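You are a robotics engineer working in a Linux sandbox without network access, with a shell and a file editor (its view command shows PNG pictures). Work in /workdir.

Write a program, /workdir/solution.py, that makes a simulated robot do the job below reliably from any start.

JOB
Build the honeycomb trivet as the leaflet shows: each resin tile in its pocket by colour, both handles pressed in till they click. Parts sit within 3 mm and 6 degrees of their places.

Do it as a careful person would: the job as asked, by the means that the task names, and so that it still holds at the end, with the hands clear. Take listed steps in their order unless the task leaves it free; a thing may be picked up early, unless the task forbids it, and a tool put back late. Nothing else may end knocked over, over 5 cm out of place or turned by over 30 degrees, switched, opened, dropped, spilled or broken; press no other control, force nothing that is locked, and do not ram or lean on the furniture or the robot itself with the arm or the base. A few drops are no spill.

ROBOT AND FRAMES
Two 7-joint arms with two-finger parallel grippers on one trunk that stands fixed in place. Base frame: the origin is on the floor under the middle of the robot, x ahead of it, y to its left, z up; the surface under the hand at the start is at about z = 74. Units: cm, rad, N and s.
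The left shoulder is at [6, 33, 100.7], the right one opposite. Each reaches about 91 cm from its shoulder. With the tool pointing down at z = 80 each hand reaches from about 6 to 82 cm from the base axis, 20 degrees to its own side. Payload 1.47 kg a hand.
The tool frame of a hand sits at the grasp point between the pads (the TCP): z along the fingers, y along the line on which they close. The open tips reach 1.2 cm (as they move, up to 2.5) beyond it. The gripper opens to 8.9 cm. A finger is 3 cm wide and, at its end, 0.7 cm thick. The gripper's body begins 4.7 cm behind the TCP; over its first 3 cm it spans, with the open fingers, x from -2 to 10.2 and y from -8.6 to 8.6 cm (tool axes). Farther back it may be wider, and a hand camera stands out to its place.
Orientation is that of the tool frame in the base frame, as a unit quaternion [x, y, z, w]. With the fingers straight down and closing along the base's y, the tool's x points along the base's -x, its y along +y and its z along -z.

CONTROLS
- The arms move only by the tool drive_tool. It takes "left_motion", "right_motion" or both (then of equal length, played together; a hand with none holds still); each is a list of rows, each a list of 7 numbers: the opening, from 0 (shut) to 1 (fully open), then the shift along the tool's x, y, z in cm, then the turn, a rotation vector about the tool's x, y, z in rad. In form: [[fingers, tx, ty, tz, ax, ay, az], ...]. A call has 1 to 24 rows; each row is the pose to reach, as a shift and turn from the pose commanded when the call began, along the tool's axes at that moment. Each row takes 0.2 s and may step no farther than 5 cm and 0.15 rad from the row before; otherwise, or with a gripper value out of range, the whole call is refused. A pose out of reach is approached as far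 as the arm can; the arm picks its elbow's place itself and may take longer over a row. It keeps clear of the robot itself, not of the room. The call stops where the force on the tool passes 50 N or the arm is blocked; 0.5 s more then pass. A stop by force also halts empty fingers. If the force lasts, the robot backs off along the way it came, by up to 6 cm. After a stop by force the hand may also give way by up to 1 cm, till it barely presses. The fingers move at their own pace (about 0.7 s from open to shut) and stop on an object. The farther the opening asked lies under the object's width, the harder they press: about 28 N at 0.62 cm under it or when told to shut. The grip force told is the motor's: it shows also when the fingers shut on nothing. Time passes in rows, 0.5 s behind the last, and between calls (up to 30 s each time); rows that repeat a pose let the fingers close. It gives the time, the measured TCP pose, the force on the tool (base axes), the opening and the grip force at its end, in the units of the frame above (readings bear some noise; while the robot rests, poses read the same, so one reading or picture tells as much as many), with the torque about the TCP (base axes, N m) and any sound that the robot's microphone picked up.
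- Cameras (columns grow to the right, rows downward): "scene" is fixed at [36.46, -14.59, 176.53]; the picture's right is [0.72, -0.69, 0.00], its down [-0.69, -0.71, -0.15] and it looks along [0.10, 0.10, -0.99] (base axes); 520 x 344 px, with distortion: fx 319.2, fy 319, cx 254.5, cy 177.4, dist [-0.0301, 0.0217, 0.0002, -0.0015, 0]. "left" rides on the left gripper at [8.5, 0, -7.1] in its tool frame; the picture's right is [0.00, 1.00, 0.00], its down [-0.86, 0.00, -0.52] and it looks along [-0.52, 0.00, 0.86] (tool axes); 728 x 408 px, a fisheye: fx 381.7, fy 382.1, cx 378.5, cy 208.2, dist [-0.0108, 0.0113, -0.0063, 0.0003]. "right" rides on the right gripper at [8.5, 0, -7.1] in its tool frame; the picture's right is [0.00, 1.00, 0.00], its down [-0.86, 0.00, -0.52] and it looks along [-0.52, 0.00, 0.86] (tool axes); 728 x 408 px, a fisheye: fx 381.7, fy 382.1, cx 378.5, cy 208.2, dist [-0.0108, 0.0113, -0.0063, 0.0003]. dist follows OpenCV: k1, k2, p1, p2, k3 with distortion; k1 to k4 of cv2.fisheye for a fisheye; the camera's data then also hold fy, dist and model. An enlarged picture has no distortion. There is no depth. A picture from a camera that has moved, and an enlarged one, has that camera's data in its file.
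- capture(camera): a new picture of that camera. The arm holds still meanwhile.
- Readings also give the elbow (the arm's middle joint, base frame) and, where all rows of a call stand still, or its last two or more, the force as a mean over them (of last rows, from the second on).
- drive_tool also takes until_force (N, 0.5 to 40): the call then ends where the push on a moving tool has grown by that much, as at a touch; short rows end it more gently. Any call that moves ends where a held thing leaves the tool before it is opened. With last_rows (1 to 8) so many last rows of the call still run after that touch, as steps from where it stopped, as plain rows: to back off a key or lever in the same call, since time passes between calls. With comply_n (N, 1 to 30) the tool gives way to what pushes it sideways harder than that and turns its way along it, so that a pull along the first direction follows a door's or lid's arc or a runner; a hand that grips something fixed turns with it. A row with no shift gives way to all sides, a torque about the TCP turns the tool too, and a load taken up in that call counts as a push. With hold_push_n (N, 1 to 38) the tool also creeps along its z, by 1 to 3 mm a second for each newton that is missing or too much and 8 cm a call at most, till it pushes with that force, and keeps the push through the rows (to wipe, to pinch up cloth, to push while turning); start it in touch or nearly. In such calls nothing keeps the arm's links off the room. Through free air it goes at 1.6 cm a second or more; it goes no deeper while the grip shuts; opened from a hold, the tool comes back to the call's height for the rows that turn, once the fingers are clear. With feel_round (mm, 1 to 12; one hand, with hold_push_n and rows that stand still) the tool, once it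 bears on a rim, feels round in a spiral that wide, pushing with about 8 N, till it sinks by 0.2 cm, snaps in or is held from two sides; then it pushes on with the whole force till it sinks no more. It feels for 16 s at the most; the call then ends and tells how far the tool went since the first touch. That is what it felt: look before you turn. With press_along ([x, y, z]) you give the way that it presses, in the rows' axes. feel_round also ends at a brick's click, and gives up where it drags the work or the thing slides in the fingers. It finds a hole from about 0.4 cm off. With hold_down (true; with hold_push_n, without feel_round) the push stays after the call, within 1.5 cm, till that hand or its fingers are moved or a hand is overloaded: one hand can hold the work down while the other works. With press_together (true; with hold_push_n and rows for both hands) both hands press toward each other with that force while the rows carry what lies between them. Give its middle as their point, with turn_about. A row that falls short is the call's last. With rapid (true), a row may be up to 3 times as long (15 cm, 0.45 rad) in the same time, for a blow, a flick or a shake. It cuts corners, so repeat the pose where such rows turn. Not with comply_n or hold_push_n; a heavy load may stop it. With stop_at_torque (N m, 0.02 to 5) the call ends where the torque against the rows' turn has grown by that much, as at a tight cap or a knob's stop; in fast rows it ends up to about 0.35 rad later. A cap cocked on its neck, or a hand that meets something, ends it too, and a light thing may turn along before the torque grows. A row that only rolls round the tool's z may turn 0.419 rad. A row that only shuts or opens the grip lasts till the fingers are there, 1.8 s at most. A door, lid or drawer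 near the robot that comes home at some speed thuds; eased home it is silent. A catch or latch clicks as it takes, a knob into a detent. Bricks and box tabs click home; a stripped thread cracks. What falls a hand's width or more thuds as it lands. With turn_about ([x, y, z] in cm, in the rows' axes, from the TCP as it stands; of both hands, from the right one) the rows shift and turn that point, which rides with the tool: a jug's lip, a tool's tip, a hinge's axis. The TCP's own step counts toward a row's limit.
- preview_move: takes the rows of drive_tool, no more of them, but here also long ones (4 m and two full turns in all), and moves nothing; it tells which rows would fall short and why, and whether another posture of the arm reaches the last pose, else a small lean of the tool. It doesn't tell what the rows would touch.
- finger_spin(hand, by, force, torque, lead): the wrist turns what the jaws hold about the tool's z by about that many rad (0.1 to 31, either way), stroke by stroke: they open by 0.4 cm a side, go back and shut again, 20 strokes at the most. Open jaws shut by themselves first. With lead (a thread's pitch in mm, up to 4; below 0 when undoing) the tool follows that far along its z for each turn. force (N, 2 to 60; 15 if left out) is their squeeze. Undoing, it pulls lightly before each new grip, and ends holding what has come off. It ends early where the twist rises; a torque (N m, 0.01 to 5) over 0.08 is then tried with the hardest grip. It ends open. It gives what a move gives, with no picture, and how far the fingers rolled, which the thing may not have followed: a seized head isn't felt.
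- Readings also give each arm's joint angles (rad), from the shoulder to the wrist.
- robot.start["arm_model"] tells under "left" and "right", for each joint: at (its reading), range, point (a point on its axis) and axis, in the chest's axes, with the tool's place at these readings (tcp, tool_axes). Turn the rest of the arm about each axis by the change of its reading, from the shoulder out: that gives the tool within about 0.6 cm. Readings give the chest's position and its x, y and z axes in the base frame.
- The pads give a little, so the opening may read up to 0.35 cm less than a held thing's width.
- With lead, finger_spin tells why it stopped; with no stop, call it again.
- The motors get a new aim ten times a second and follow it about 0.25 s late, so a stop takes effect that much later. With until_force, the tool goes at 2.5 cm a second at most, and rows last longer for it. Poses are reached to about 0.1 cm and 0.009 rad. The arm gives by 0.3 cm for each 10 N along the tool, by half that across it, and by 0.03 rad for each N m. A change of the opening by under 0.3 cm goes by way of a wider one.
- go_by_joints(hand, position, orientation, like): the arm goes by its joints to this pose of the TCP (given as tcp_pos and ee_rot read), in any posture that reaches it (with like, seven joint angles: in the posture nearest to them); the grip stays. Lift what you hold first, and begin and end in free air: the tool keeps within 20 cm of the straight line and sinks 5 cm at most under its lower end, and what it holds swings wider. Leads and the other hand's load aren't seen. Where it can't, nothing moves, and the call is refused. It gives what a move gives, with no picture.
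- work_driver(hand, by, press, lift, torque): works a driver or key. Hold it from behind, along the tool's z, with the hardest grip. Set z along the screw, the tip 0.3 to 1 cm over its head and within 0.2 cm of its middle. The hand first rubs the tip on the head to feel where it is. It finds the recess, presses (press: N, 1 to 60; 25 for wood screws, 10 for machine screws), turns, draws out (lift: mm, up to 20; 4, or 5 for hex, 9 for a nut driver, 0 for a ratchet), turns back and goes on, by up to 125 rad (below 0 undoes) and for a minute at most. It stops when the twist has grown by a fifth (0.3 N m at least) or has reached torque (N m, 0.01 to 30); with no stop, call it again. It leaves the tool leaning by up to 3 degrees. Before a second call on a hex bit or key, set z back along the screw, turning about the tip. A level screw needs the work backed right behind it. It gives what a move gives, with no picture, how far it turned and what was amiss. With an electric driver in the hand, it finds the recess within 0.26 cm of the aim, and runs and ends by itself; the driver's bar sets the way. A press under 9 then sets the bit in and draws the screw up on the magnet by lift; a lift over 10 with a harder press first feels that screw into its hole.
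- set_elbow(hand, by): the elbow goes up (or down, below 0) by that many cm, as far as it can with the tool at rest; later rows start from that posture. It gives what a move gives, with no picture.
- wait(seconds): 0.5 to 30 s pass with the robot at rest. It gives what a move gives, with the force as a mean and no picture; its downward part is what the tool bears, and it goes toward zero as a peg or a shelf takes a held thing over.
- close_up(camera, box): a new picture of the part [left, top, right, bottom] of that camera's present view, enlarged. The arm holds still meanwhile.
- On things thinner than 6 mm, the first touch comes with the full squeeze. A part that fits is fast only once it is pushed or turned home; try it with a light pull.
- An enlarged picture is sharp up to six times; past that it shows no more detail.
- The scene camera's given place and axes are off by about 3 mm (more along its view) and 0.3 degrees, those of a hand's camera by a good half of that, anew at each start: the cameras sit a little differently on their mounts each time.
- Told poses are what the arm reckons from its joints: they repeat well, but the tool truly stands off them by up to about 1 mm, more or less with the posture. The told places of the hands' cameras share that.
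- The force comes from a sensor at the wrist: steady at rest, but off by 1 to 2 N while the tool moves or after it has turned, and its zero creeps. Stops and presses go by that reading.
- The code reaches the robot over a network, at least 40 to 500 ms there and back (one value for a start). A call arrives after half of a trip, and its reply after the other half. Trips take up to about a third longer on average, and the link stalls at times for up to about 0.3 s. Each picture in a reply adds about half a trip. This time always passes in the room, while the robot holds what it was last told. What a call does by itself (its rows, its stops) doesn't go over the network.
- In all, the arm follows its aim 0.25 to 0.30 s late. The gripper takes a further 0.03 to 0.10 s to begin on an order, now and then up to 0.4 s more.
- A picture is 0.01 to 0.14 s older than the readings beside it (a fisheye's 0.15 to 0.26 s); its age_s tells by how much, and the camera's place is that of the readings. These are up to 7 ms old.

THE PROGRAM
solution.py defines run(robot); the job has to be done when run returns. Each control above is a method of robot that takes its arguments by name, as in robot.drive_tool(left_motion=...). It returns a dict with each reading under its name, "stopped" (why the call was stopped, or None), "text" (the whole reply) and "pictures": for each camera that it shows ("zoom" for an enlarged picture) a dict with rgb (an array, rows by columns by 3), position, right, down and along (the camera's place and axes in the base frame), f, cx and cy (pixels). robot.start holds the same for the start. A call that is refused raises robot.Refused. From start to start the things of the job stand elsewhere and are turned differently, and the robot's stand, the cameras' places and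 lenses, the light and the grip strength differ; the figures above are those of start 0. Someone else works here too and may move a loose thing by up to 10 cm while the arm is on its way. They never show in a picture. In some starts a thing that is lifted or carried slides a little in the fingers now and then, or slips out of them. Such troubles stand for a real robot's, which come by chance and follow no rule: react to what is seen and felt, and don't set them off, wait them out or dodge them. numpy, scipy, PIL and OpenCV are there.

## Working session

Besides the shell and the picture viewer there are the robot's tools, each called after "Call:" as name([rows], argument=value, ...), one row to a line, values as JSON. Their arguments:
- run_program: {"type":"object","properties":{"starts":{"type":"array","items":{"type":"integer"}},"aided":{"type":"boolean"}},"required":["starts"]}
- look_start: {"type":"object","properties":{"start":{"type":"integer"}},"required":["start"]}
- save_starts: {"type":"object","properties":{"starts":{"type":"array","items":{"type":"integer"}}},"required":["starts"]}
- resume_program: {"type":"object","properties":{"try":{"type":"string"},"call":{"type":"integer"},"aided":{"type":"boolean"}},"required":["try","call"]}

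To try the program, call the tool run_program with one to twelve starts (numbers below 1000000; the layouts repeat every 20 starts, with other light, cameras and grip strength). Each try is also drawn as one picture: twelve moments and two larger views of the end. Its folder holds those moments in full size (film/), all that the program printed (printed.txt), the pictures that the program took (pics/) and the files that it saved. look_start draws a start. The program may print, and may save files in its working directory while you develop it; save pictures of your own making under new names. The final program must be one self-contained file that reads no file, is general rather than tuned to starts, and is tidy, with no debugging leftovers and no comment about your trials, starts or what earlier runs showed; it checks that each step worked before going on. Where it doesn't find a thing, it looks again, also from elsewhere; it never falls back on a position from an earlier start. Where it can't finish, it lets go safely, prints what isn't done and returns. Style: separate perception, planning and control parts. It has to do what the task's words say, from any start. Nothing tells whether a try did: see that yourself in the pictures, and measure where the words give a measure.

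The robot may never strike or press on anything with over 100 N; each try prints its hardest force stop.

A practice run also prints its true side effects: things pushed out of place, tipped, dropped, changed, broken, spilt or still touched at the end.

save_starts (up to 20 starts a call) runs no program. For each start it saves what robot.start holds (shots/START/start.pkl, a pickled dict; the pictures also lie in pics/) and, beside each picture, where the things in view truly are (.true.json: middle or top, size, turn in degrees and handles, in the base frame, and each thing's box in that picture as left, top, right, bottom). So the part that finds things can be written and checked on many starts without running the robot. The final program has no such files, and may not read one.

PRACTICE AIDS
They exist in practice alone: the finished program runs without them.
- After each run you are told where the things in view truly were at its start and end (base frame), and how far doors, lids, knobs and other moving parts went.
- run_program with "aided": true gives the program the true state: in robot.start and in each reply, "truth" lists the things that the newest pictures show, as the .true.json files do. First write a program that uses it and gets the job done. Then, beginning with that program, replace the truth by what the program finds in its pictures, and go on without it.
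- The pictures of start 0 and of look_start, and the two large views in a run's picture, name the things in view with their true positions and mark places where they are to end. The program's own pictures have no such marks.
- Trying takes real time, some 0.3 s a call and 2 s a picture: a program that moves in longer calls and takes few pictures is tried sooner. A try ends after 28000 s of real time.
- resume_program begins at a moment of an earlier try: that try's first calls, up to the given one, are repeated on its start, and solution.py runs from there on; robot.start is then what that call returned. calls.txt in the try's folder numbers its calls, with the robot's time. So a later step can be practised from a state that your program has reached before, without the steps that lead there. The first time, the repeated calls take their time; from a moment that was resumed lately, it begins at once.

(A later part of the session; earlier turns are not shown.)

```bash
cd /workdir; cat src/a_head.py src/b_shapes.py src/c_view.py
```

```text
"""Builds the honeycomb trivet: seven resin tiles by colour, then two handles.

The file has five parts: geometry, perception, planning, control and the job.
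Lengths are in cm, angles in rad, forces in N; poses are 4 x 4 matrices.
"""
import copy
import itertools
import math
from contextlib import contextmanager
from dataclasses import dataclass
from functools import cached_property, lru_cache

import cv2
import numpy as np
from scipy import ndimage
from scipy.optimize import least_squares
from scipy.spatial import ConvexHull
from scipy.spatial.transform import Rotation

# =============================================================================
# Geometry
# =============================================================================

TABLE_Z = 74.0
UP = np.array([0.0, 0.0, 1.0])
TOOL_DOWN = np.diag([-1.0, 1.0, -1.0])
SIXTH = math.pi / 3


def turn(x=0.0, y=0.0, z=0.0):
    """Rotation matrix of a rotation vector."""
    return cv2.Rodrigues(np.array([x, y, z], float))[0]


def rotvec(matrix):
    return Rotation.from_matrix(matrix).as_rotvec()


def pose(position=(0, 0, 0), rotation=None):
    result = np.eye(4)
    result[:3, 3] = position
    if rotation is not None:
        result[:3, :3] = rotation
    return result


def inverse(frame):
    return pose(-frame[:3, :3].T @ frame[:3, 3], frame[:3, :3].T)


def transform(frame, points):
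    return np.asarray(points, float) @ frame[:3, :3].T + frame[:3, 3]


def shifted(frame, offset):
    """The pose moved by an offset in base axes."""
    return pose(frame[:3, 3] + offset, frame[:3, :3])


def nudged(frame, step):
    """The pose moved by a shift and a rotation vector in its own axes."""
    return frame @ pose(step[:3], turn(*step[3:]))


def difference(start, end):
    """The step that nudges one pose onto another."""
    relative = inverse(start) @ end
    return np.r_[relative[:3, 3], rotvec(relative[:3, :3])]


def distance(first, second):
    return float(np.linalg.norm(first[:3, 3] - second[:3, 3]))


def tilt(frame):
    """Angle between a pose's z axis and the vertical."""
    return math.acos(np.clip(frame[2, 2], -1, 1))


def skew(frame):
    """Angle between the vertical and that axis of a pose which is nearest to it."""
    return math.acos(min(abs(frame[2, :3]).max(), 1))


def heading(frame):
    """Direction of a pose's x axis, seen from above."""
    return math.atan2(frame[1, 0], frame[0, 0])


def unit(vectors):
    return vectors / (np.linalg.norm(vectors, axis=-1, keepdims=True) + 1e-12)


def wrap(angle, period=2 * math.pi):
    return (angle + period / 2) % period - period / 2


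def tool_rotation(yaw, lean=0.0):
    """Fingers down. At yaw 0 the camera faces the robot; a lean swings the tips to it."""
    return turn(z=yaw) @ TOOL_DOWN @ turn(y=lean)


def swing_and_yaw(rotation):
    """Splits a tool rotation into a yaw and the swing of its z off the vertical."""
    axis = np.cross(-UP, rotation[:, 2])
    swing = unit(axis) * math.atan2(np.linalg.norm(axis), -rotation[2, 2])
    upright = turn(*-swing) @ rotation @ TOOL_DOWN
    return swing, math.atan2(upright[1, 0], upright[0, 0])


# ---- Shapes of the kit and of the hand --------------------------------------

def ring(radius, count, z=0.0, centre=(0.0, 0.0), phase=0.0):
    angles = phase + np.arange(count) * 2 * math.pi / count
    return np.c_[centre[0] + radius * np.cos(angles), centre[1] + radius * np.sin(angles),
                 np.full(count, z)]


def hexagon(across, z=0.0, centre=(0.0, 0.0)):
    """Hexagon with a flat facing the x axis."""
    return ring(across / math.sqrt(3), 6, z, centre, SIXTH / 2)


def box(xs, ys, zs):
    return np.array(list(itertools.product(xs, ys, zs)), float)


def lattice(corners, spacing):
    """Points all over the faces of an axis-aligned box."""
    low, high = corners.min(0), corners.max(0)
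    points = box(*(np.linspace(a, b, math.ceil((b - a) / spacing) + 1) for a, b in zip(low, high)))
    return points[((points == low) | (points == high)).any(1)]


def rounded_box(low, high, radius):
    ball = np.vstack([ring(radius * math.cos(a), 16, radius * math.sin(a))
                      for a in np.linspace(-math.pi / 2, math.pi / 2, 9)])
    core = box(*zip(np.add(low, radius), np.subtract(high, radius)))
    outward = np.sign(core - core.mean(0))
    return np.vstack([c + ball[(ball * o > -1e-6).all(1)] for c, o in zip(core, outward)])


class Solids:
    """Convex blocks, each given by its corners."""

    RANGE = 2.5

    def __init__(self, blocks):
        self.blocks = [(block.min(0) - self.RANGE, block.max(0) + self.RANGE,
                        np.unique(ConvexHull(block).equations.round(5), axis=0))
                       for block in blocks]

    def gap(self, points):
        """Distance to the nearest block; below zero inside one, infinite far from all."""
        gap = math.inf
        for low, high, faces in self.blocks:
            near = points[((points > low) & (points < high)).all(1)]
            gap = (near @ faces[:, :3].T + faces[:, 3]).max(1).min(initial=gap)
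        return gap


@dataclass
class Model:
    """A part as convex pieces, whose outlines are matched to edges in pictures."""
    pieces: list
    blocks: list                # coarser pieces, for keeping clear of it
    spacing: float              # between the samples along an outline
    merged: bool = False        # only the outline of the union counts
    recesses: int = 0           # so many of the first pieces are darker inside
    crest: tuple = (1, 1, 1)    # scales the first piece, a bevel's foot, onto the bevel's crest


# Base: origin in the middle of its top face, x along its length.
BASE_HALF = (12.5, 8.74)
BASE_HEIGHT = 2.6
POCKET_PITCH, POCKET_ACROSS, POCKET_DEPTH = 5.5, 4.98, 0.7
HOLE_X, HOLE_RADIUS = 10.7, 0.44
# Tile: origin in the middle of its top face.
TILE_ACROSS, TILE_HEIGHT, TILE_BEVEL = 4.8, 2.0, 0.15
# Handle: origin in the middle of the top of its bar, x along the bar.
BAR_LENGTH, BAR_WIDTH, BAR_HEIGHT = 10.0, 1.6, 1.4
LEG_X, LEG_RADIUS, LEG_END = 3.4, 0.7, 3.2
PEG_RADIUS, PEG_END = 0.4, 3.8

# The leaflet, in the order of its steps. From above it shows three rows of tiles:
# orange and blue; green, yellow and red; black and purple.
COLOURS = ("yellow", "orange", "blue", "red", "purple", "black", "green")
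POCKETS = dict(zip(COLOURS, [(0.0, 0.0)] + [
    (POCKET_PITCH * math.cos(k * SIXTH), POCKET_PITCH * math.sin(k * SIXTH))
    for k in (2, 1, 0, -1, -2, -3)]))
TILE_SEATS = {colour: pose((*xy, TILE_HEIGHT - POCKET_DEPTH)) for colour, xy in POCKETS.items()}
HANDLE_SEATS = [pose((x, 0, LEG_END), turn(z=math.pi / 2)) for x in (-HOLE_X, HOLE_X)]

TILE_TOP = hexagon(TILE_ACROSS, -TILE_BEVEL)
TILE_BODY = np.vstack([hexagon(TILE_ACROSS - 2 * TILE_BEVEL), TILE_TOP,
                       hexagon(TILE_ACROSS, TILE_BEVEL - TILE_HEIGHT)])
TILE_BLOCK = np.vstack([hexagon(TILE_ACROSS), hexagon(TILE_ACROSS, -TILE_HEIGHT)])
TILE_CREST = (1 - 2 * TILE_BEVEL / TILE_ACROSS,) * 2 + (0,)
TILE = Model([TILE_TOP, TILE_BODY], [TILE_BLOCK], 0.3, crest=TILE_CREST)
SEATED_TILE = Model([TILE_TOP], [TILE_BLOCK], 0.3, crest=TILE_CREST)
BAR = rounded_box((-BAR_LENGTH / 2, -BAR_WIDTH / 2, -BAR_HEIGHT),
                  (BAR_LENGTH / 2, BAR_WIDTH / 2, 0), 0.3)
HANDLE_BLOCKS = [box(*zip(BAR.min(0), BAR.max(0)))] + [
    np.vstack([ring(radius, 8, -z, (x, 0)) for radius, z in (
        (LEG_RADIUS, BAR_HEIGHT), (LEG_RADIUS, LEG_END), (PEG_RADIUS, PEG_END))])
    for x in (-LEG_X, LEG_X)]
HANDLE = Model([BAR] + [
    np.vstack([ring(radius, 20, -z, (x, 0)) for z in ends]) for x in (-LEG_X, LEG_X)
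    for radius, *ends in ((LEG_RADIUS, BAR_HEIGHT, LEG_END), (PEG_RADIUS, LEG_END, PEG_END - 0.1))
], HANDLE_BLOCKS, 0.25, merged=True)
BASE_TOP = box((-BASE_HALF[0], BASE_HALF[0]), (-BASE_HALF[1], BASE_HALF[1]), (0,))
RECESSES = [hexagon(POCKET_ACROSS, 0, xy) for xy in POCKETS.values()] + [
    ring(HOLE_RADIUS, 24, 0, (x, y)) for x in (-HOLE_X, HOLE_X) for y in (-LEG_X, LEG_X)]
BASE = Model(RECESSES + [BASE_TOP], [np.vstack([BASE_TOP, BASE_TOP - UP * BASE_HEIGHT])], 0.4,
             recesses=len(RECESSES))

FULL_OPENING = 8.87
FINGER_HALF = 1.55


def tip_reach(opening):
    """How far the finger tips stand beyond the TCP; they swing back as they open."""
    return float(np.interp(opening, (0, 1.6, 3.6, 4.8, 5.5, 7.0, 8.87),
                           (2.5, 2.45, 2.32, 2.17, 2.06, 1.75, 1.18)))


def finger_boxes(opening):
    """Pad, backing and knuckle of both fingers, in the tool frame."""
    inner, tip = opening / 2, tip_reach(opening)
    one = [box((-FINGER_HALF, FINGER_HALF), (inner, inner + 0.7), (tip - 4.0, tip)),
           box((-0.8, 0.8), (inner, inner + 1.3), (tip - 4.2, tip - 0.85)),
           box((-1.3, 1.3), (inner, inner + 1.9), (tip - 5.8, tip - 4.0))]
    return one + [piece * (1, -1, 1) for piece in one]


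def body_boxes(opening):
    """Linkages, housing and camera of a hand, in the tool frame."""
    tip = tip_reach(opening)
    outer = float(np.interp(opening, (0, 5.5, FULL_OPENING), (5.4, 7.5, 8.6)))
    middle = (outer + opening / 2 + 1.9) / 2
    links = [box((-1.2, 1.2), (opening / 2, middle), (tip - 7.0, tip - 4.6)),
             box((-1.0, 1.0), (middle, outer), (tip - 10.0, tip - 5.7))]
    return links + [piece * (1, -1, 1) for piece in links] + [
        box((-2.8, 2.8), (-5.1, 5.1), (-9.0, -4.7)), box((-3.8, 3.8), (-5.1, 5.1), (-20.0, -9.0)),
        box((-5.3, -2.8), (-1.8, 1.8), (-12.2, -8.0)), box((7.8, 11.4), (-1.8, 1.8), (-10.2, -6.4))]


# =============================================================================
# Perception
# =============================================================================

EDGE_BINS = 12


class View:
    """One picture, its camera, and the parts of it that the robot's own hand hides."""

    def __init__(self, picture, hand=(), correction=np.eye(4), cast=(0.0, 0.0)):
        self.rgb = np.asarray(picture["rgb"], np.uint8)
        self.size, self.cast = np.array(self.rgb.shape[1::-1]), cast
        axes = np.array([picture["right"], picture["down"], picture["along"]], float).T
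        self.told = pose(picture["position"], Rotation.from_matrix(axes).as_matrix())
        self.frame = self.told @ correction
        self.focal = np.array([picture["f"], picture.get("fy", picture["f"])], float)
        self.centre = np.array([picture["cx"], picture["cy"]], float)
        self.fisheye = picture["dist"] if picture.get("model") == "fisheye" else None
        self.hidden = self.silhouette(hand, 0.3)

    def project(self, points):
        local = (np.asarray(points, float) - self.frame[:3, 3]) @ self.frame[:3, :3]
        return project(local, self.focal, self.centre, self.fisheye)

    def scale(self, point):
        """Pixels per cm round a point."""
        ray = point - self.frame[:3, 3]
        depth = ray @ self.frame[:3, 2] if self.fisheye is None else np.linalg.norm(ray)
        return self.focal[0] / max(depth, 3.0)

    def silhouette(self, pieces, margin):
        """Mask of convex pieces, grown by a margin in cm."""
        mask = np.zeros(self.rgb.shape[:2], np.uint8)
        for piece in pieces:
            hull = cv2.convexHull(np.clip(self.project(piece), -2e4, 2e4).round().astype(np.int32))
            width = int(np.clip(2 * margin * self.scale(piece.mean(0)), 1, 200))
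            cv2.fillConvexPoly(mask, hull, 1)
            cv2.polylines(mask, [hull], True, 1, width)
        return mask > 0

    def covered(self, pieces, margin=0.2):
        """This view with further things standing in the way."""
        other = copy.copy(self)
        other.hidden = self.hidden | self.silhouette(pieces, margin)
        return other

    def shows(self, pixels, border=4):
        inside = ((pixels > border) & (pixels < self.size - 1 - border)).all(-1)
        index = np.clip(pixels, 0, self.size - 1).round().astype(int)
        return inside & ~self.hidden[index[..., 1], index[..., 0]]

    @cached_property
    def smooth(self):
        return cv2.GaussianBlur(self.rgb.astype(np.float32), (0, 0), 1.0)

    @property
    def tones(self):
        """Logarithmic colours, in which contrast doesn't depend on the light."""
        return np.log(self.smooth + 20)

    @cached_property
    def features(self):
        """Red and blue against green, less the camera's cast, and relative brightness."""
        logs = np.log(self.smooth + 4)
        light = logs.max(2)
        return np.dstack([logs[..., ::2] - logs[..., 1:2] - self.cast,
                          light - np.percentile(light[::4, ::4], 70)]).astype(np.float32)

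    @cached_property
    def edge_distances(self):
        """For each direction, the distance in pixels to the nearest edge that faces it."""
        dx, dy = (cv2.Sobel(self.tones, cv2.CV_32F, *order) / 8 for order in ((1, 0), (0, 1)))
        xx, yy, xy = (cv2.GaussianBlur((a * b).sum(2), (0, 0), 1.0)
                      for a, b in ((dx, dx), (dy, dy), (dx, dy)))
        angle = 0.5 * np.arctan2(2 * xy, xx - yy)
        strength = np.sqrt(np.hypot(xx - yy, 2 * xy))
        floor = max(0.014, 2.5 * float(np.median(strength[::4, ::4])))
        edges = cv2.Canny(*((1e4 * strength * part(angle)).astype(np.int16)
                            for part in (np.cos, np.sin)), 1e4 * floor, 1.8e4 * floor,
                          L2gradient=True) > 0
        edges &= ~self.hidden
        width = math.pi / EDGE_BINS
        return np.array([cv2.distanceTransform(
            (~(edges & (abs(wrap(angle - k * width, math.pi)) < width))).astype(np.uint8),
            cv2.DIST_L2, 3) for k in range(EDGE_BINS)]).clip(0, 255).astype(np.uint8)


def project(local, focal, centre, fisheye=None):
    """Pixels of points given in a camera's frame."""
    flat = local[..., :2] / np.maximum(local[..., 2:], 0.05)
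    if fisheye is not None:
        radius = np.linalg.norm(flat, axis=-1, keepdims=True) + 1e-9
        angle = np.arctan(radius)
        flat = flat * angle * np.polyval([*fisheye[::-1], 1.0], angle ** 2) / radius
    return flat * focal + centre


def sample(image, pixels):
    """Interpolated values of a picture at a two-dimensional array of pixels."""
    return cv2.remap(image, pixels.astype(np.float32), None, cv2.INTER_LINEAR,
                     borderMode=cv2.BORDER_REPLICATE)


# ---- Fitting a model's outline to edges --------------------------------------

def outline(model, frame, view):
    """Visible outline samples: model points, outward normals in the picture, piece numbers."""
    scale = view.scale(frame[:3, 3])
    hulls, found = [], []
    for number, piece in enumerate(model.pieces):
        pixels = view.project(transform(frame, piece))
        order = cv2.convexHull(pixels.astype(np.float32), returnPoints=False)[:, 0]
        corners, points = pixels[order], piece[order]
        sides = np.roll(corners, -1, 0) - corners
        lengths = np.minimum(np.linalg.norm(sides, axis=1), 4000) + 1e-9
        normals = unit(np.c_[sides[:, 1], -sides[:, 0]])
        ends = np.cumsum(lengths)
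        along = np.arange(0.5 * model.spacing * scale, ends[-1], model.spacing * scale)
        side = np.searchsorted(ends, along)
        share = 1 - (ends[side] - along) / lengths[side]
        spans = np.roll(points, -1, 0) - points
        found.append((points[side] + spans[side] * share[:, None], normals[side],
                      np.full(len(side), number)))
        hulls.append((normals, (normals * corners).sum(1)))
    points, normals, numbers = (np.concatenate(part) for part in zip(*found))
    pixels = view.project(transform(frame, points))
    keep = view.shows(pixels)
    if model.merged:
        for number, (outward, offsets) in enumerate(hulls):
            keep &= (numbers == number) | ((pixels @ outward.T - offsets).max(1) > 0.06 * scale)
    return points[keep], normals[keep], numbers[keep]


@dataclass
class Matches:
    """Outline samples of one view and the edge pixels that were found for them."""
    view: View
    points: np.ndarray
    normals: np.ndarray
    edges: np.ndarray
    weights: np.ndarray

    def errors(self, frame):
        return ((self.view.project(transform(frame, self.points)) - self.edges)
                * self.normals).sum(1)


def match_edges(model, frame, view, reach):
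    """Looks across the model's outline, up to reach cm, for the likeliest edge."""
    points, normals, numbers = outline(model, frame, view)
    if not len(points):
        return Matches(view, points, normals, np.zeros((0, 2)), np.zeros(0))
    pixels = view.project(transform(frame, points))
    span = max(3, math.ceil(reach * view.scale(frame[:3, 3])))
    offsets = np.arange(-span - 2, span + 3)
    lines = pixels[:, None] + offsets[:, None] * normals[:, None]
    tangents = (normals[:, ::-1] * (1, -1))[:, None]
    profiles = np.mean([sample(view.smooth, lines + k * tangents) for k in (-3, -1, 1, 3)], 0)
    slopes = (profiles[:, 2:] - profiles[:, :-2]) / (2 * profiles.mean(1, keepdims=True) + 40)
    strength = np.linalg.norm(slopes, axis=2)
    strength[(numbers < model.recesses)[:, None] & (slopes.sum(2) < 0)] = 0
    before, middle, after = strength[:, :-2], strength[:, 1:-1], strength[:, 2:]
    peaks = (middle >= before) & (middle > after) & view.shows(lines[:, 2:-2], 1)
    merit = peaks * np.sqrt(middle) * np.exp(-0.7 * (offsets[2:-2] / span) ** 2)
    best = np.arange(len(points)), merit.argmax(1)
    fraction = 0.5 * (before - after)[best] / ((before - 2 * middle + after)[best] - 1e-9)
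    shift = offsets[2:-2][best[1]] + np.clip(fraction, -0.5, 0.5)
    weights = peaks[best] * np.clip((middle[best] - 0.008) / 0.02, 0, 1)
    crests = np.where(numbers[:, None] == 0, points * model.crest, points)
    to_crest = ((view.project(transform(frame, crests)) - pixels) * normals).sum(1)
    points = np.where((abs(shift - to_crest) < abs(shift))[:, None], crests, points)
    return Matches(view, points, normals, pixels + shift[:, None] * normals, weights)


def robust_step(errors, weights, softness, prior, count):
    """One Gauss-Newton step on pixel errors with Cauchy weights and on plain prior errors."""
    steps = np.vstack([np.zeros(count), 1e-4 * np.eye(count)])
    values = np.array([np.r_[errors(step), prior(step)] for step in steps])
    slopes = (values[1:] - values[0]) / 1e-4
    trust = np.ones(values.shape[1])
    trust[:len(weights)] = weights / (softness ** 2 + values[0, :len(weights)] ** 2)
    return -np.linalg.solve((slopes * trust) @ slopes.T + 1e-6 * np.eye(count),
                            (slopes * trust) @ values[0])


@dataclass
class Fit:
    frame: np.ndarray
    support: float      # share of the visible outline that lies on edges
    length: float       # of the visible outline


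def fit(model, frame, views, spread, reaches=(0.5, 0.35, 0.25, 0.15, 0.1, 0.1)):
    """Refines a pose; spread says how far it may plausibly move along and about its axes."""
    guess = frame
    for reach in reaches:
        matches = [match_edges(model, frame, view, reach) for view in views]
        weights = np.concatenate([m.weights for m in matches])
        scales = np.concatenate([np.full(len(m.weights), m.view.scale(frame[:3, 3]))
                                 for m in matches])
        for _ in range(2):
            frame = nudged(frame, robust_step(
                lambda step: np.concatenate([m.errors(nudged(frame, step)) for m in matches]),
                weights / 4, np.maximum(0.2 * reach * scales, 0.6),
                lambda step: difference(guess, nudged(frame, step)) / spread, 6))
    errors = np.concatenate([m.errors(frame) for m in matches])
    close = weights * (abs(errors) < np.maximum(0.04 * scales, 1.0))
    return Fit(frame, float(close.sum() / max(len(close), 10)), len(close) * model.spacing)
```

```bash
cd /workdir; cat src/d_find.py
```

```text
# ---- Colours -----------------------------------------------------------------

# Shades of each paint: hue and its tolerance in degrees, range of saturation, range of
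# brightness. A second shade is the same paint paled by the lamp's glare.
ANY = (-9, 9)
PAINTS = {
    "red": [(-5, 11, (0.5, 9), ANY), (-4, 11, (0.22, 9), (0.15, 9))],
    "orange": [(-48, 11, (0.7, 9), ANY), (-36, 11, (0.44, 9), (0.15, 9)),
               (-29, 11, (0.25, 9), (0.22, 9))],
    "yellow": [(-78, 9, (0.52, 9), ANY), (-78, 8, (0.28, 9), (0.2, 9))],
    "green": [(-143, 12, (0.5, 9), ANY), (-137, 10, (0.13, 9), (-0.1, 9))],
    "blue": [(127, 11, (0.35, 9), ANY), (118, 16, (0.15, 9), (0.1, 9))],
    "purple": [(60, 15, (0.16, 9), ANY)],
    "black": [(0, 360, (-9, 0.12), (-9, -0.5))],
    "walnut": [(-30, 14, (0.14, 0.56), (-9, -0.03))],
    "wood": [(-57, 13, (0.14, 0.6), (-0.8, 9))],
    "laundry": [(155, 32, (0.08, 9), (-9, -0.25)), (140, 15, (0.25, 9), ANY),
                (23, 15, (0.15, 9), ANY)],
}


def colour_cast(view):
    """The tint that a camera gives to the grey table top."""
    features = view.features[::4, ::4][~view.hidden[::4, ::4]]
    tints, cast = features[features[:, 2] > -0.5, :2] + view.cast, np.zeros(2)
    for share in (50, 35, 25):
        gaps = np.linalg.norm(tints - cast, axis=1)
        cast = np.median(tints[gaps <= np.percentile(gaps, share)], 0)
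    return cast


def likeness(features, paint):
    """From 0 to 1, how well pixel features agree with a paint."""
    def within(value, low, high, soft):
        return np.clip(np.minimum(value - low, high - value) / soft + 0.5, 0, 1)

    red, blue, light = np.moveaxis(features, -1, 0)
    angle, saturation = np.degrees(np.arctan2(blue, red)), np.hypot(red, blue)
    return np.max([within(wrap(angle - hue, 360), -tolerance, tolerance, 5)
                   * within(saturation, *saturations, 0.06) * within(light, *lights, 0.2)
                   for hue, tolerance, saturations, lights in PAINTS[paint]], 0).astype(np.float32)


@dataclass
class Part:
    """A loose part: its model, its paint, and spots on it that show that paint."""
    name: str
    model: Model
    paint: str
    spots: np.ndarray

    @property
    def is_tile(self):
        return self.model is TILE

    def solid(self, frame):
        return [transform(frame, piece) for piece in self.model.blocks]

    def lowest(self, frame):
        return np.vstack(self.solid(frame))[:, 2].min()

    def likenesses(self, frame):
        """The poses that are the same as this one by the part's symmetry."""
        count = 6 if self.is_tile else 2
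        return [nudged(frame, (0, 0, 0, 0, 0, 2 * math.pi * k / count)) for k in range(count)]

    def has_fallen(self, frame):
        """Whether it is a handle that lies on its side or on its back."""
        return not self.is_tile and tilt(frame) > 0.7

    def is_on_edge(self, frame):
        return self.is_tile and tilt(frame) > 1.0

    def paint_shares(self, frame, views):
        """For each view that shows the part, how much of it has the right colour."""
        shares = []
        for view in views:
            pixels = view.project(transform(frame, self.spots))
            shown = view.shows(pixels)
            if shown.sum() >= 3:
                features = sample(view.features, pixels[None, shown])
                shares.append(likeness(features, self.paint).mean())
        return shares or [0.0]


TILES = {colour: Part(f"{colour} tile", TILE, colour, np.vstack([ring(1.8, 12), ring(0.8, 4)]))
         for colour in COLOURS}
WALNUT = Part("handle", HANDLE, "walnut", box(np.linspace(-4.5, 4.5, 13), (0,), (-BAR_HEIGHT / 2,)))


# ---- Rough places from pictures of the whole table ---------------------------

class Grid:
    """A level raster over the table; rows run along x, columns along y."""

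    def __init__(self, xs, ys, cell):
        self.origin, self.cell = np.array([xs[0], ys[0]], float), cell
        self.xy = np.dstack(np.meshgrid(np.arange(*xs, cell), np.arange(*ys, cell), indexing="ij"))
        self.shape = self.xy.shape[:2]

    def pixels(self, view, z):
        return view.project(np.dstack([self.xy, np.full(self.shape, z)]))

    def cells(self, points):
        index = ((points[..., :2] - self.origin) / self.cell).round().astype(int)
        index = np.clip(index, 0, np.array(self.shape) - 1)
        return index[..., 0], index[..., 1]

    def blend(self, views, images, z):
        """The images laid onto the plane at height z and averaged; steep views count more."""
        total, weight = np.zeros(self.shape), np.zeros(self.shape)
        for view, image in zip(views, images):
            pixels = self.pixels(view, z)
            slant = ((self.xy - view.frame[:2, 3]) ** 2).sum(2) / (view.frame[2, 3] - z) ** 2
            share = view.shows(pixels) / (1 + slant) ** 2
            total += share * sample(image, pixels)
            weight += share
        return (total / (weight + 0.02)).astype(np.float32)

    def stamp(self, radius, yaw=0.0):
        """Coordinates, in a turned frame, of a square kernel's cells."""
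        steps = np.arange(-round(radius / self.cell), round(radius / self.cell) + 1) * self.cell
        x, y = np.meshgrid(steps, steps, indexing="ij")
        return x * math.cos(yaw) + y * math.sin(yaw), y * math.cos(yaw) - x * math.sin(yaw)


TABLE = Grid((20, 96), (-62, 66), 0.25)
BASKET_HEIGHT = 10.0
LOOSE = (1, 1, 1, 0.3, 0.3, 0.3)                # spread of a pose that may lie anyhow,
LEVEL = (1, 1, 0.05, 3e-4, 3e-4, 0.1)           # of one that lies flat on the table,
STEADY = (0.3, 0.3, 0.15, 1e-3, 1e-3, 0.03)     # and of one that was measured before


def mean_over(image, mask):
    return cv2.filter2D(image, -1, (mask / mask.sum()).astype(np.float32),
                        borderType=cv2.BORDER_CONSTANT)


def best_places(layers, count, apart):
    """The best-scoring poses among (score map, z, yaw) layers, with their scores."""
    scores, heights, yaws = (np.full(TABLE.shape, -9.0) for _ in range(3))
    for score, z, yaw in layers:
        better = score > scores
        scores[better], heights[better], yaws[better] = score[better], z, yaw
    places = []
    for _ in range(count):
        cell = np.unravel_index(scores.argmax(), TABLE.shape)
        places.append((scores[cell], pose((*TABLE.xy[cell], heights[cell]), turn(z=yaws[cell]))))
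        scores[np.linalg.norm(TABLE.xy - TABLE.xy[cell], axis=2) < apart] = -9
    return places


def tile_layers(part, views):
    images = [likeness(view.features, part.paint) for view in views]
    radius = np.hypot(*TABLE.stamp(5))
    for z in TABLE_Z + np.array([2.0, 2.9, 4.0, 5.5]):
        seen = TABLE.blend(views, images, z)
        yield mean_over(seen, radius < 2.4) - mean_over(seen, (radius > 3.3) & (radius < 4.5)), z, 0


def handle_layers(part, views):
    images = [likeness(view.features, part.paint) for view in views]
    for z in TABLE_Z + np.array([1.0, 1.9, 3.0, 4.2, 5.3]):
        seen = TABLE.blend(views, images, z)
        for yaw in np.arange(24) * math.pi / 24:
            x, y = TABLE.stamp(7, yaw)
            halves = [mean_over(seen, (abs(x - middle) < 2.4) & (abs(y) < 0.6))
                      for middle in (-2.4, 2.4)]
            around = (abs(x) < 6.5) & (abs(y) < 2.6) & ((abs(x) > 5.4) | (abs(y) > 1.5))
            yield np.minimum(*halves) - mean_over(seen, around), z + BAR_HEIGHT / 2, yaw


def spot_part(part, views, centre):
    """Rough poses of things with the part's colour and size; likely ones near a centre first."""
    layers = tile_layers if part.is_tile else handle_layers
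    places = [(score - 0.02 * max(distance(frame, centre) - 40, 0), frame)
              for score, frame in best_places(layers(part, views), 8, 4.0)]
    return [frame for score, frame in sorted(places, key=lambda place: -place[0]) if score > 0.25]


def spot_base(views):
    """The base's pose: a wooden slab of its size with dark rims and holes."""
    z = TABLE_Z + BASE_HEIGHT
    wood = TABLE.blend(views, [likeness(view.features, "wood") for view in views], z)
    lines = TABLE.blend(views, [np.minimum(cv2.morphologyEx(
        view.tones[..., 1], cv2.MORPH_BLACKHAT, np.ones((13, 13))), 0.4) for view in views], z)

    def layers():
        for yaw in np.arange(72) * math.pi / 72:
            x, y = TABLE.stamp(16, yaw)
            pocket = np.min([np.max([abs((x - px) * math.cos(a) + (y - py) * math.sin(a))
                                     for a in (0, SIXTH, -SIXTH)], 0)
                             for px, py in POCKETS.values()], 0)
            hole = np.hypot(abs(x) - HOLE_X, abs(y) - LEG_X)
            face = ((abs(x) < BASE_HALF[0] - 0.3) & (abs(y) < BASE_HALF[1] - 0.3)
                    & (pocket > 3) & (hole > 0.9))
            marks = mean_over(lines, abs(pocket - 2.35) < 0.2) + mean_over(lines, hole < 0.4)
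            yield mean_over(wood, face) + 3 * marks - 6 * mean_over(lines, face), z, yaw

    fits = [fit(BASE, frame, views, LEVEL, (0.6, 0.5, 0.3, 0.3))
            for _, frame in best_places(layers(), 3, 3.0)]
    return max(fits, key=lambda found: found.support).frame


def basket_points(views):
    """Points over the laundry basket at its rim's height; it is too plain for stereo."""
    seen = TABLE.blend(views, [likeness(view.features, "laundry") for view in views], TABLE_Z)
    radius = np.hypot(*TABLE.stamp(4))
    area = cv2.morphologyEx((seen > 0.7).astype(np.uint8), cv2.MORPH_CLOSE,
                            (radius < 1.0).astype(np.uint8))
    area = cv2.morphologyEx(ndimage.binary_fill_holes(area).astype(np.uint8), cv2.MORPH_OPEN,
                            (radius < 3.5).astype(np.uint8))
    for contour in cv2.findContours(area, cv2.RETR_EXTERNAL, cv2.CHAIN_APPROX_SIMPLE)[0]:
        middle, sides, angle = cv2.minAreaRect(contour)
        corners = cv2.boxPoints((middle, [side + 1.2 / TABLE.cell for side in sides], angle))
        cv2.fillConvexPoly(area, corners.round().astype(np.int32), 1)
    return np.c_[TABLE.xy[area > 0], np.full((area > 0).sum(), TABLE_Z + BASKET_HEIGHT)]


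def tall_things(views):
    """Points on what stands higher than the parts do: edges on which the views agree."""
    grid = Grid((24, 100), (-66, 70), 0.4)
    images = []
    for view in views:
        detail = cv2.GaussianBlur(view.tones, (0, 0), 1.5) - cv2.GaussianBlur(view.tones, (0, 0), 6)
        power = cv2.GaussianBlur((detail ** 2).sum(2), (0, 0), 6)
        images.append(detail / np.sqrt(power + 0.03 ** 2)[..., None])
    views = [copy.copy(view) for view in views]
    for view in views:
        view.hidden = ndimage.maximum_filter(view.hidden, 21)
    heights = TABLE_Z + np.r_[np.arange(0, 12, 0.4), np.arange(12, 20, 0.3)]
    scores = np.empty((len(heights), *grid.shape), np.float32)
    for score, z in zip(scores, heights):
        total, power, count = np.zeros((*grid.shape, 3)), np.zeros(grid.shape), np.zeros(grid.shape)
        for view, image in zip(views, images):
            pixels = grid.pixels(view, z)
            shown = view.shows(pixels) & (np.linalg.norm(grid.xy - view.frame[:2, 3], axis=2) < 48)
            seen = sample(image, pixels) * shown[..., None]
            total, power, count = total + seen, power + (seen ** 2).sum(2), count + shown
        shared = ((total ** 2).sum(2) - power) / np.maximum(count - 1, 2.5)
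        score[:] = (cv2.GaussianBlur(shared, (0, 0), 1.5)
                    / cv2.GaussianBlur(power + 0.1 * count + 0.1, (0, 0), 1.5))
    best = scores.argmax(0)
    tall = (scores.max(0) > 0.58) & (heights[best] > TABLE_Z + 5.8)
    labels, _ = ndimage.label(tall)
    tall &= np.bincount(labels.ravel())[labels] >= 25
    return np.c_[grid.xy[tall], heights[best][tall]]


def bare_spots(views):
    """Places with no edge round them, where a part can be put down; the handiest first."""
    edges = [(view.edge_distances.min(0) < 2).astype(np.float32) for view in views]
    rough = mean_over(TABLE.blend(views, edges, TABLE_Z), np.hypot(*TABLE.stamp(6)) < 6)
    spots = box(np.arange(36, 64, 2.0), np.arange(-36, 37, 2.0), (TABLE_Z + 1.0,))
    costs = 400 * rough[TABLE.cells(spots)] + np.hypot(spots[:, 0] - 42, spots[:, 1])
    return spots[costs.argsort()]


# ---- Exact poses from close pictures -----------------------------------------

def seed_poses(part, rough, thorough):
    """For each way in which a part may rest, poses of that kind above a rough place."""
    if part.is_tile:
        flat = [turn(z=yaw) for yaw in np.arange(6) * SIXTH / 6]
        kinds = [flat, [turn(*axis) @ rotation for rotation in flat for axis in ring(0.28, 6)],
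                 [turn(z=yaw) @ turn(y=math.pi / 2) for yaw in np.arange(16) * math.pi / 8]]
        if thorough:
            kinds.append([turn(*axis) @ rotation for rotation in flat for axis in ring(0.6, 10)])
    else:
        steps = 4 if thorough else 2
        kinds = [[turn(z=heading(rough) + yaw) @ turn(y=0.15 * pitch) @ turn(x=roll)
                  for yaw in (-0.1, 0, 0.1) for pitch in range(-steps, steps + 1)]
                 for roll in np.arange(2 * steps) * math.pi / steps]
    middle = np.mean(part.model.blocks[0], 0)
    for rotations in kinds:
        frames = [pose(transform(rough, middle), rotation) @ pose(-middle)
                  for rotation in rotations]
        yield [shifted(frame, UP * (TABLE_Z + height - part.lowest(frame)))
               for frame in frames for height in (0, 0.9, 1.8, 2.7, 3.8)]


def slide_seed(part, seed, views, paints):
    """Slides a pose over the table to where edges and colour fit best: (score, pose)."""
    steps = np.linspace(-2, 2, 21)
    shifts = box(steps, steps, (0,))
    on_edges, on_paint, count = np.zeros(len(shifts)), np.zeros(len(shifts)), 0
    for view, paint in zip(views, paints):
        points, normals, _ = (values[::2] for values in outline(part.model, seed, view))
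        moves = view.project(seed[:3, 3] + shifts) - view.project(seed[:3, 3])
        pixels = view.project(transform(seed, np.vstack([points, part.spots]))) + moves[:, None]
        columns, rows = np.moveaxis(np.clip(pixels + 0.5, 0, view.size - 1).astype(int), -1, 0)
        bins = (np.arctan2(normals[:, 1], normals[:, 0]) * EDGE_BINS / math.pi).round().astype(int)
        n = len(points)
        gaps = view.edge_distances[bins % EDGE_BINS, rows[:, :n], columns[:, :n]]
        on_edges += np.maximum(1 - gaps / (0.4 * view.scale(seed[:3, 3])), 0).sum(1)
        on_paint += paint[rows[:, n:], columns[:, n:]].mean(1) / len(views)
        count += n
    scores = on_edges / max(count, 20) + 0.5 * on_paint
    return scores.max(), shifted(seed, shifts[scores.argmax()])


def right_colour(part, frame, views):
    """Whether a tile at this pose has its paint, and no other's more so; a handle's shape tells."""
    if not part.is_tile:
        return True
    best = max(max(rival.paint_shares(frame, views)) for rival in TILES.values())
    return max(part.paint_shares(frame, views)) >= max(best, 0.2)


def fits_near(part, rough, views, thorough=False):
    """Fits of a part from the best seeds round a rough pose."""
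    paints = [likeness(view.features, part.paint) for view in views]
    for seeds in seed_poses(part, rough, thorough):
        slid = sorted((slide_seed(part, seed, views, paints) for seed in seeds),
                      key=lambda seed: -seed[0])
        for _, frame in slid[:5]:
            yield fit(part.model, frame, views, LOOSE)
        for frame in [frame for _, frame in slid if skew(frame) < 0.01][:2]:
            yield fit(part.model, frame, views, (1, 1, 1, *(1e-3 + 0.3 * abs(frame[2, :3]))))


def fits_round(part, frame, views):
    """Fits from a pose that is rolled a little and moved along the line of sight."""
    middle = np.mean(part.model.blocks[0], 0)
    sight = unit(np.mean([view.frame[:3, 3] for view in views], 0) - frame[:3, 3])
    for roll, step in itertools.product((-0.3, 0, 0.3), (-0.4, 0, 0.4)):
        seed = shifted(frame @ pose(middle, turn(x=roll)) @ pose(-middle), sight * step)
        yield fit(part.model, seed, views, LOOSE, (0.35, 0.25, 0.15, 0.1, 0.1))


def choose_fit(part, fits, views, trivet):
    """The likeliest fit, with its support when each view may be a little off by itself."""
    def merit(found):
        """Parts don't sink into the table or the trivet, and seldom lie high above or askew."""
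        corners = np.vstack(part.solid(found.frame))
        height = min(corners[:, 2].min() - TABLE_Z, trivet.gap(corners))
        return (found.support - max(0.08 * (height - 1.3), 0.5 * (-0.3 - height), 0)
                - min(skew(found.frame), 0.05))

    def loosened(found):
        each = [fit(part.model, found.frame, [view], (0.05,) * 3 + (1e-3,) * 3, (0.25, 0.15, 0.1))
                for view in views]
        support = np.average([one.support for one in each],
                             weights=[one.length + 0.1 for one in each])
        return Fit(found.frame, 0.25 * found.support + 0.75 * support, found.length)

    fits = sorted((found for found in fits if found.length > 30), key=merit)
    return max(map(loosened, fits[-10:]), key=merit, default=Fit(np.eye(4), 0, 0))


def locate_part(part, rough, views, trivet):
    """The part's exact pose near a rough one, or else anywhere in the views; None if absent."""
    fits = list(fits_near(part, rough, views))
    best = choose_fit(part, fits, views, trivet)
    if best.support < 0.8:
        for lead in spot_part(part, views, rough)[:2]:
            fits += fits_near(part, lead, views, thorough=True)
        leaders = sorted(fits, key=lambda found: found.support * (found.length > 30))[-3:]
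        for leader in leaders + [choose_fit(part, fits, views, trivet)]:
            fits += fits_round(part, leader.frame, views)
        best = choose_fit(part, fits, views, trivet)
    found = (best.support > 0.6 and best.support * best.length > 25
             and right_colour(part, best.frame, views))
    DEBUG(part.name, found, best.frame[:3, 3], tilt(best.frame), len(fits), best.support, round(best.length))
    return best.frame if found else None


def on_table(base):
    return pose((*base[:2, 3], TABLE_Z + BASE_HEIGHT), turn(z=heading(base)))


def seek_base(base, views, spread):
    """Fits the base near a guess; where that fails, from guesses all round it."""
    guess = on_table(base)
    best = fit(BASE, guess, views, spread)
    shifts = (0, 0.6, -0.6, 1.2, -1.2)
    for yaw, x, y in itertools.product((0, 0.05, -0.05), shifts, shifts):
        if best.support > 0.7:
            break
        best = max(best, fit(BASE, nudged(guess, (x, y, 0, 0, 0, yaw)), views, spread),
                   key=lambda found: found.support)
    return best


def calibrate(views, base):
    """From pictures of the base: how the camera really sits on its mount, and the base's pose."""
    free = (1, 1, 1, 0.05, 0.05, 0.1)
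    fits = [fit(BASE, seek_base(base, [view], LEVEL).frame, [view], free, (0.15, 0.1, 0.08))
            for view in views]
    if min(found.support for found in fits) < 0.5:
        return None
    seen = [inverse(view.frame) @ found.frame for view, found in zip(views, fits)]
    level = on_table(fits[0].frame)
    noise = (0.03, 0.03, 0.04, 0.002, 0.002, 0.001)
    spread = (0.2, 0.2, 0.25, 0.004, 0.004, 0.004, 9, 9, 0.03, 1e-4, 1e-4, 9)

    def errors(step):
        return np.concatenate([difference(nudged(level, step[6:]), nudged(view.told, step[:6]) @ it)
                               / noise for view, it in zip(views, seen)] + [step / spread])

    result = least_squares(errors, np.zeros(12), x_scale=spread)
    if abs(result.fun).max() > 8:
        return None
    return nudged(np.eye(4), result.x[:6]), nudged(level, result.x[6:])


def orient_base(views, base):
    """Settles which end of the base is which. Only the streaks of its grain tell them apart."""
    xs, ys = np.r_[-12:-8.4:0.25, 8.5:12.1:0.25], np.linspace(-8, 8, 161)
    points = transform(base, box(xs, ys, (0,)).reshape(len(xs), len(ys), 3))
    evidence = 0.0
    for view in views:
        pixels = view.project(points)
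        shown = view.shows(pixels)
        slopes = np.diff(sample(view.features, pixels) @ (1, -1, 0), axis=1).clip(-0.03, 0.03)
        evidence += (slopes * shown[:, 1:] * shown[:, :-1]).sum(0) @ np.cos(ys[1:] * math.pi / 2)
    return base if evidence < 0 else nudged(base, (0, 0, 0, 0, 0, math.pi))


def follow_base(base, views):
    """The base's pose near the one it had before, or None if it isn't there."""
    best = seek_base(base, views, STEADY)
    DEBUG(" base", difference(base, best.frame)[:3], best.support, round(best.length))
    return best.frame if best.support > 0.55 else None


def follow_part(part, guess, views, doubt):
    """The pose of a part that should still be at the guess, or None if it isn't."""
    found = fit(part.model, guess, views, doubt * np.array([0.2, 0.2, 0.1, 0.005, 0.005, 0.03]))
    DEBUG(" pre", difference(guess, found.frame), found.support, round(found.length))
    return found.frame if found.support > 0.5 else None


def locate_held(part, guess, tool, views):
    """The pose of a part between the fingers, where it can only slide and pivot on the pads."""
    across = abs(tool[:3, 1] @ guess[:3, :3]) > 0.7
    best = fit(part.model, guess, views, np.r_[0.1, 0.1, 0.06, np.where(across, 0.005, 0.015)],
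               (0.25, 0.15, 0.1, 0.1))
    if best.support < 0.85 or distance(best.frame, guess) > 0.25:
        spread = np.r_[np.where(across, 0.08, 0.3), np.where(across, 0.06, 0.015)]
        pads = nudged(tool, (0, 0, 1.8, 0, 0, 0))
        slides = [nudged(pads, (x, 0, z, 0, pitch, 0)) @ inverse(pads) @ guess for x, z, pitch
                  in itertools.product((-1.2, -0.6, 0, 0.6, 1.2), (0, 0.5), (-0.25, 0, 0.25))]
        best = max([best] + [fit(part.model, frame, views, spread) for frame in slides],
                   key=lambda found: found.support - 0.04 * distance(found.frame, guess))
    DEBUG(" held", difference(guess, best.frame), best.support, round(best.length))
    return best.frame if best.support > 0.5 and best.length > 3 else None


def looks_seated(part, goal, views, share):
    """Whether at least this share of such a part's outline shows at a seat."""
    found = fit(SEATED_TILE if part.is_tile else part.model, goal, views, STEADY, (0.2, 0.15, 0.1))
    DEBUG("  at", part.name, difference(goal, found.frame), found.support) if found.support < 0.72 or distance(goal, found.frame) > 0.2 else 0
    return found.support > share and distance(found.frame, goal) < 0.3
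```

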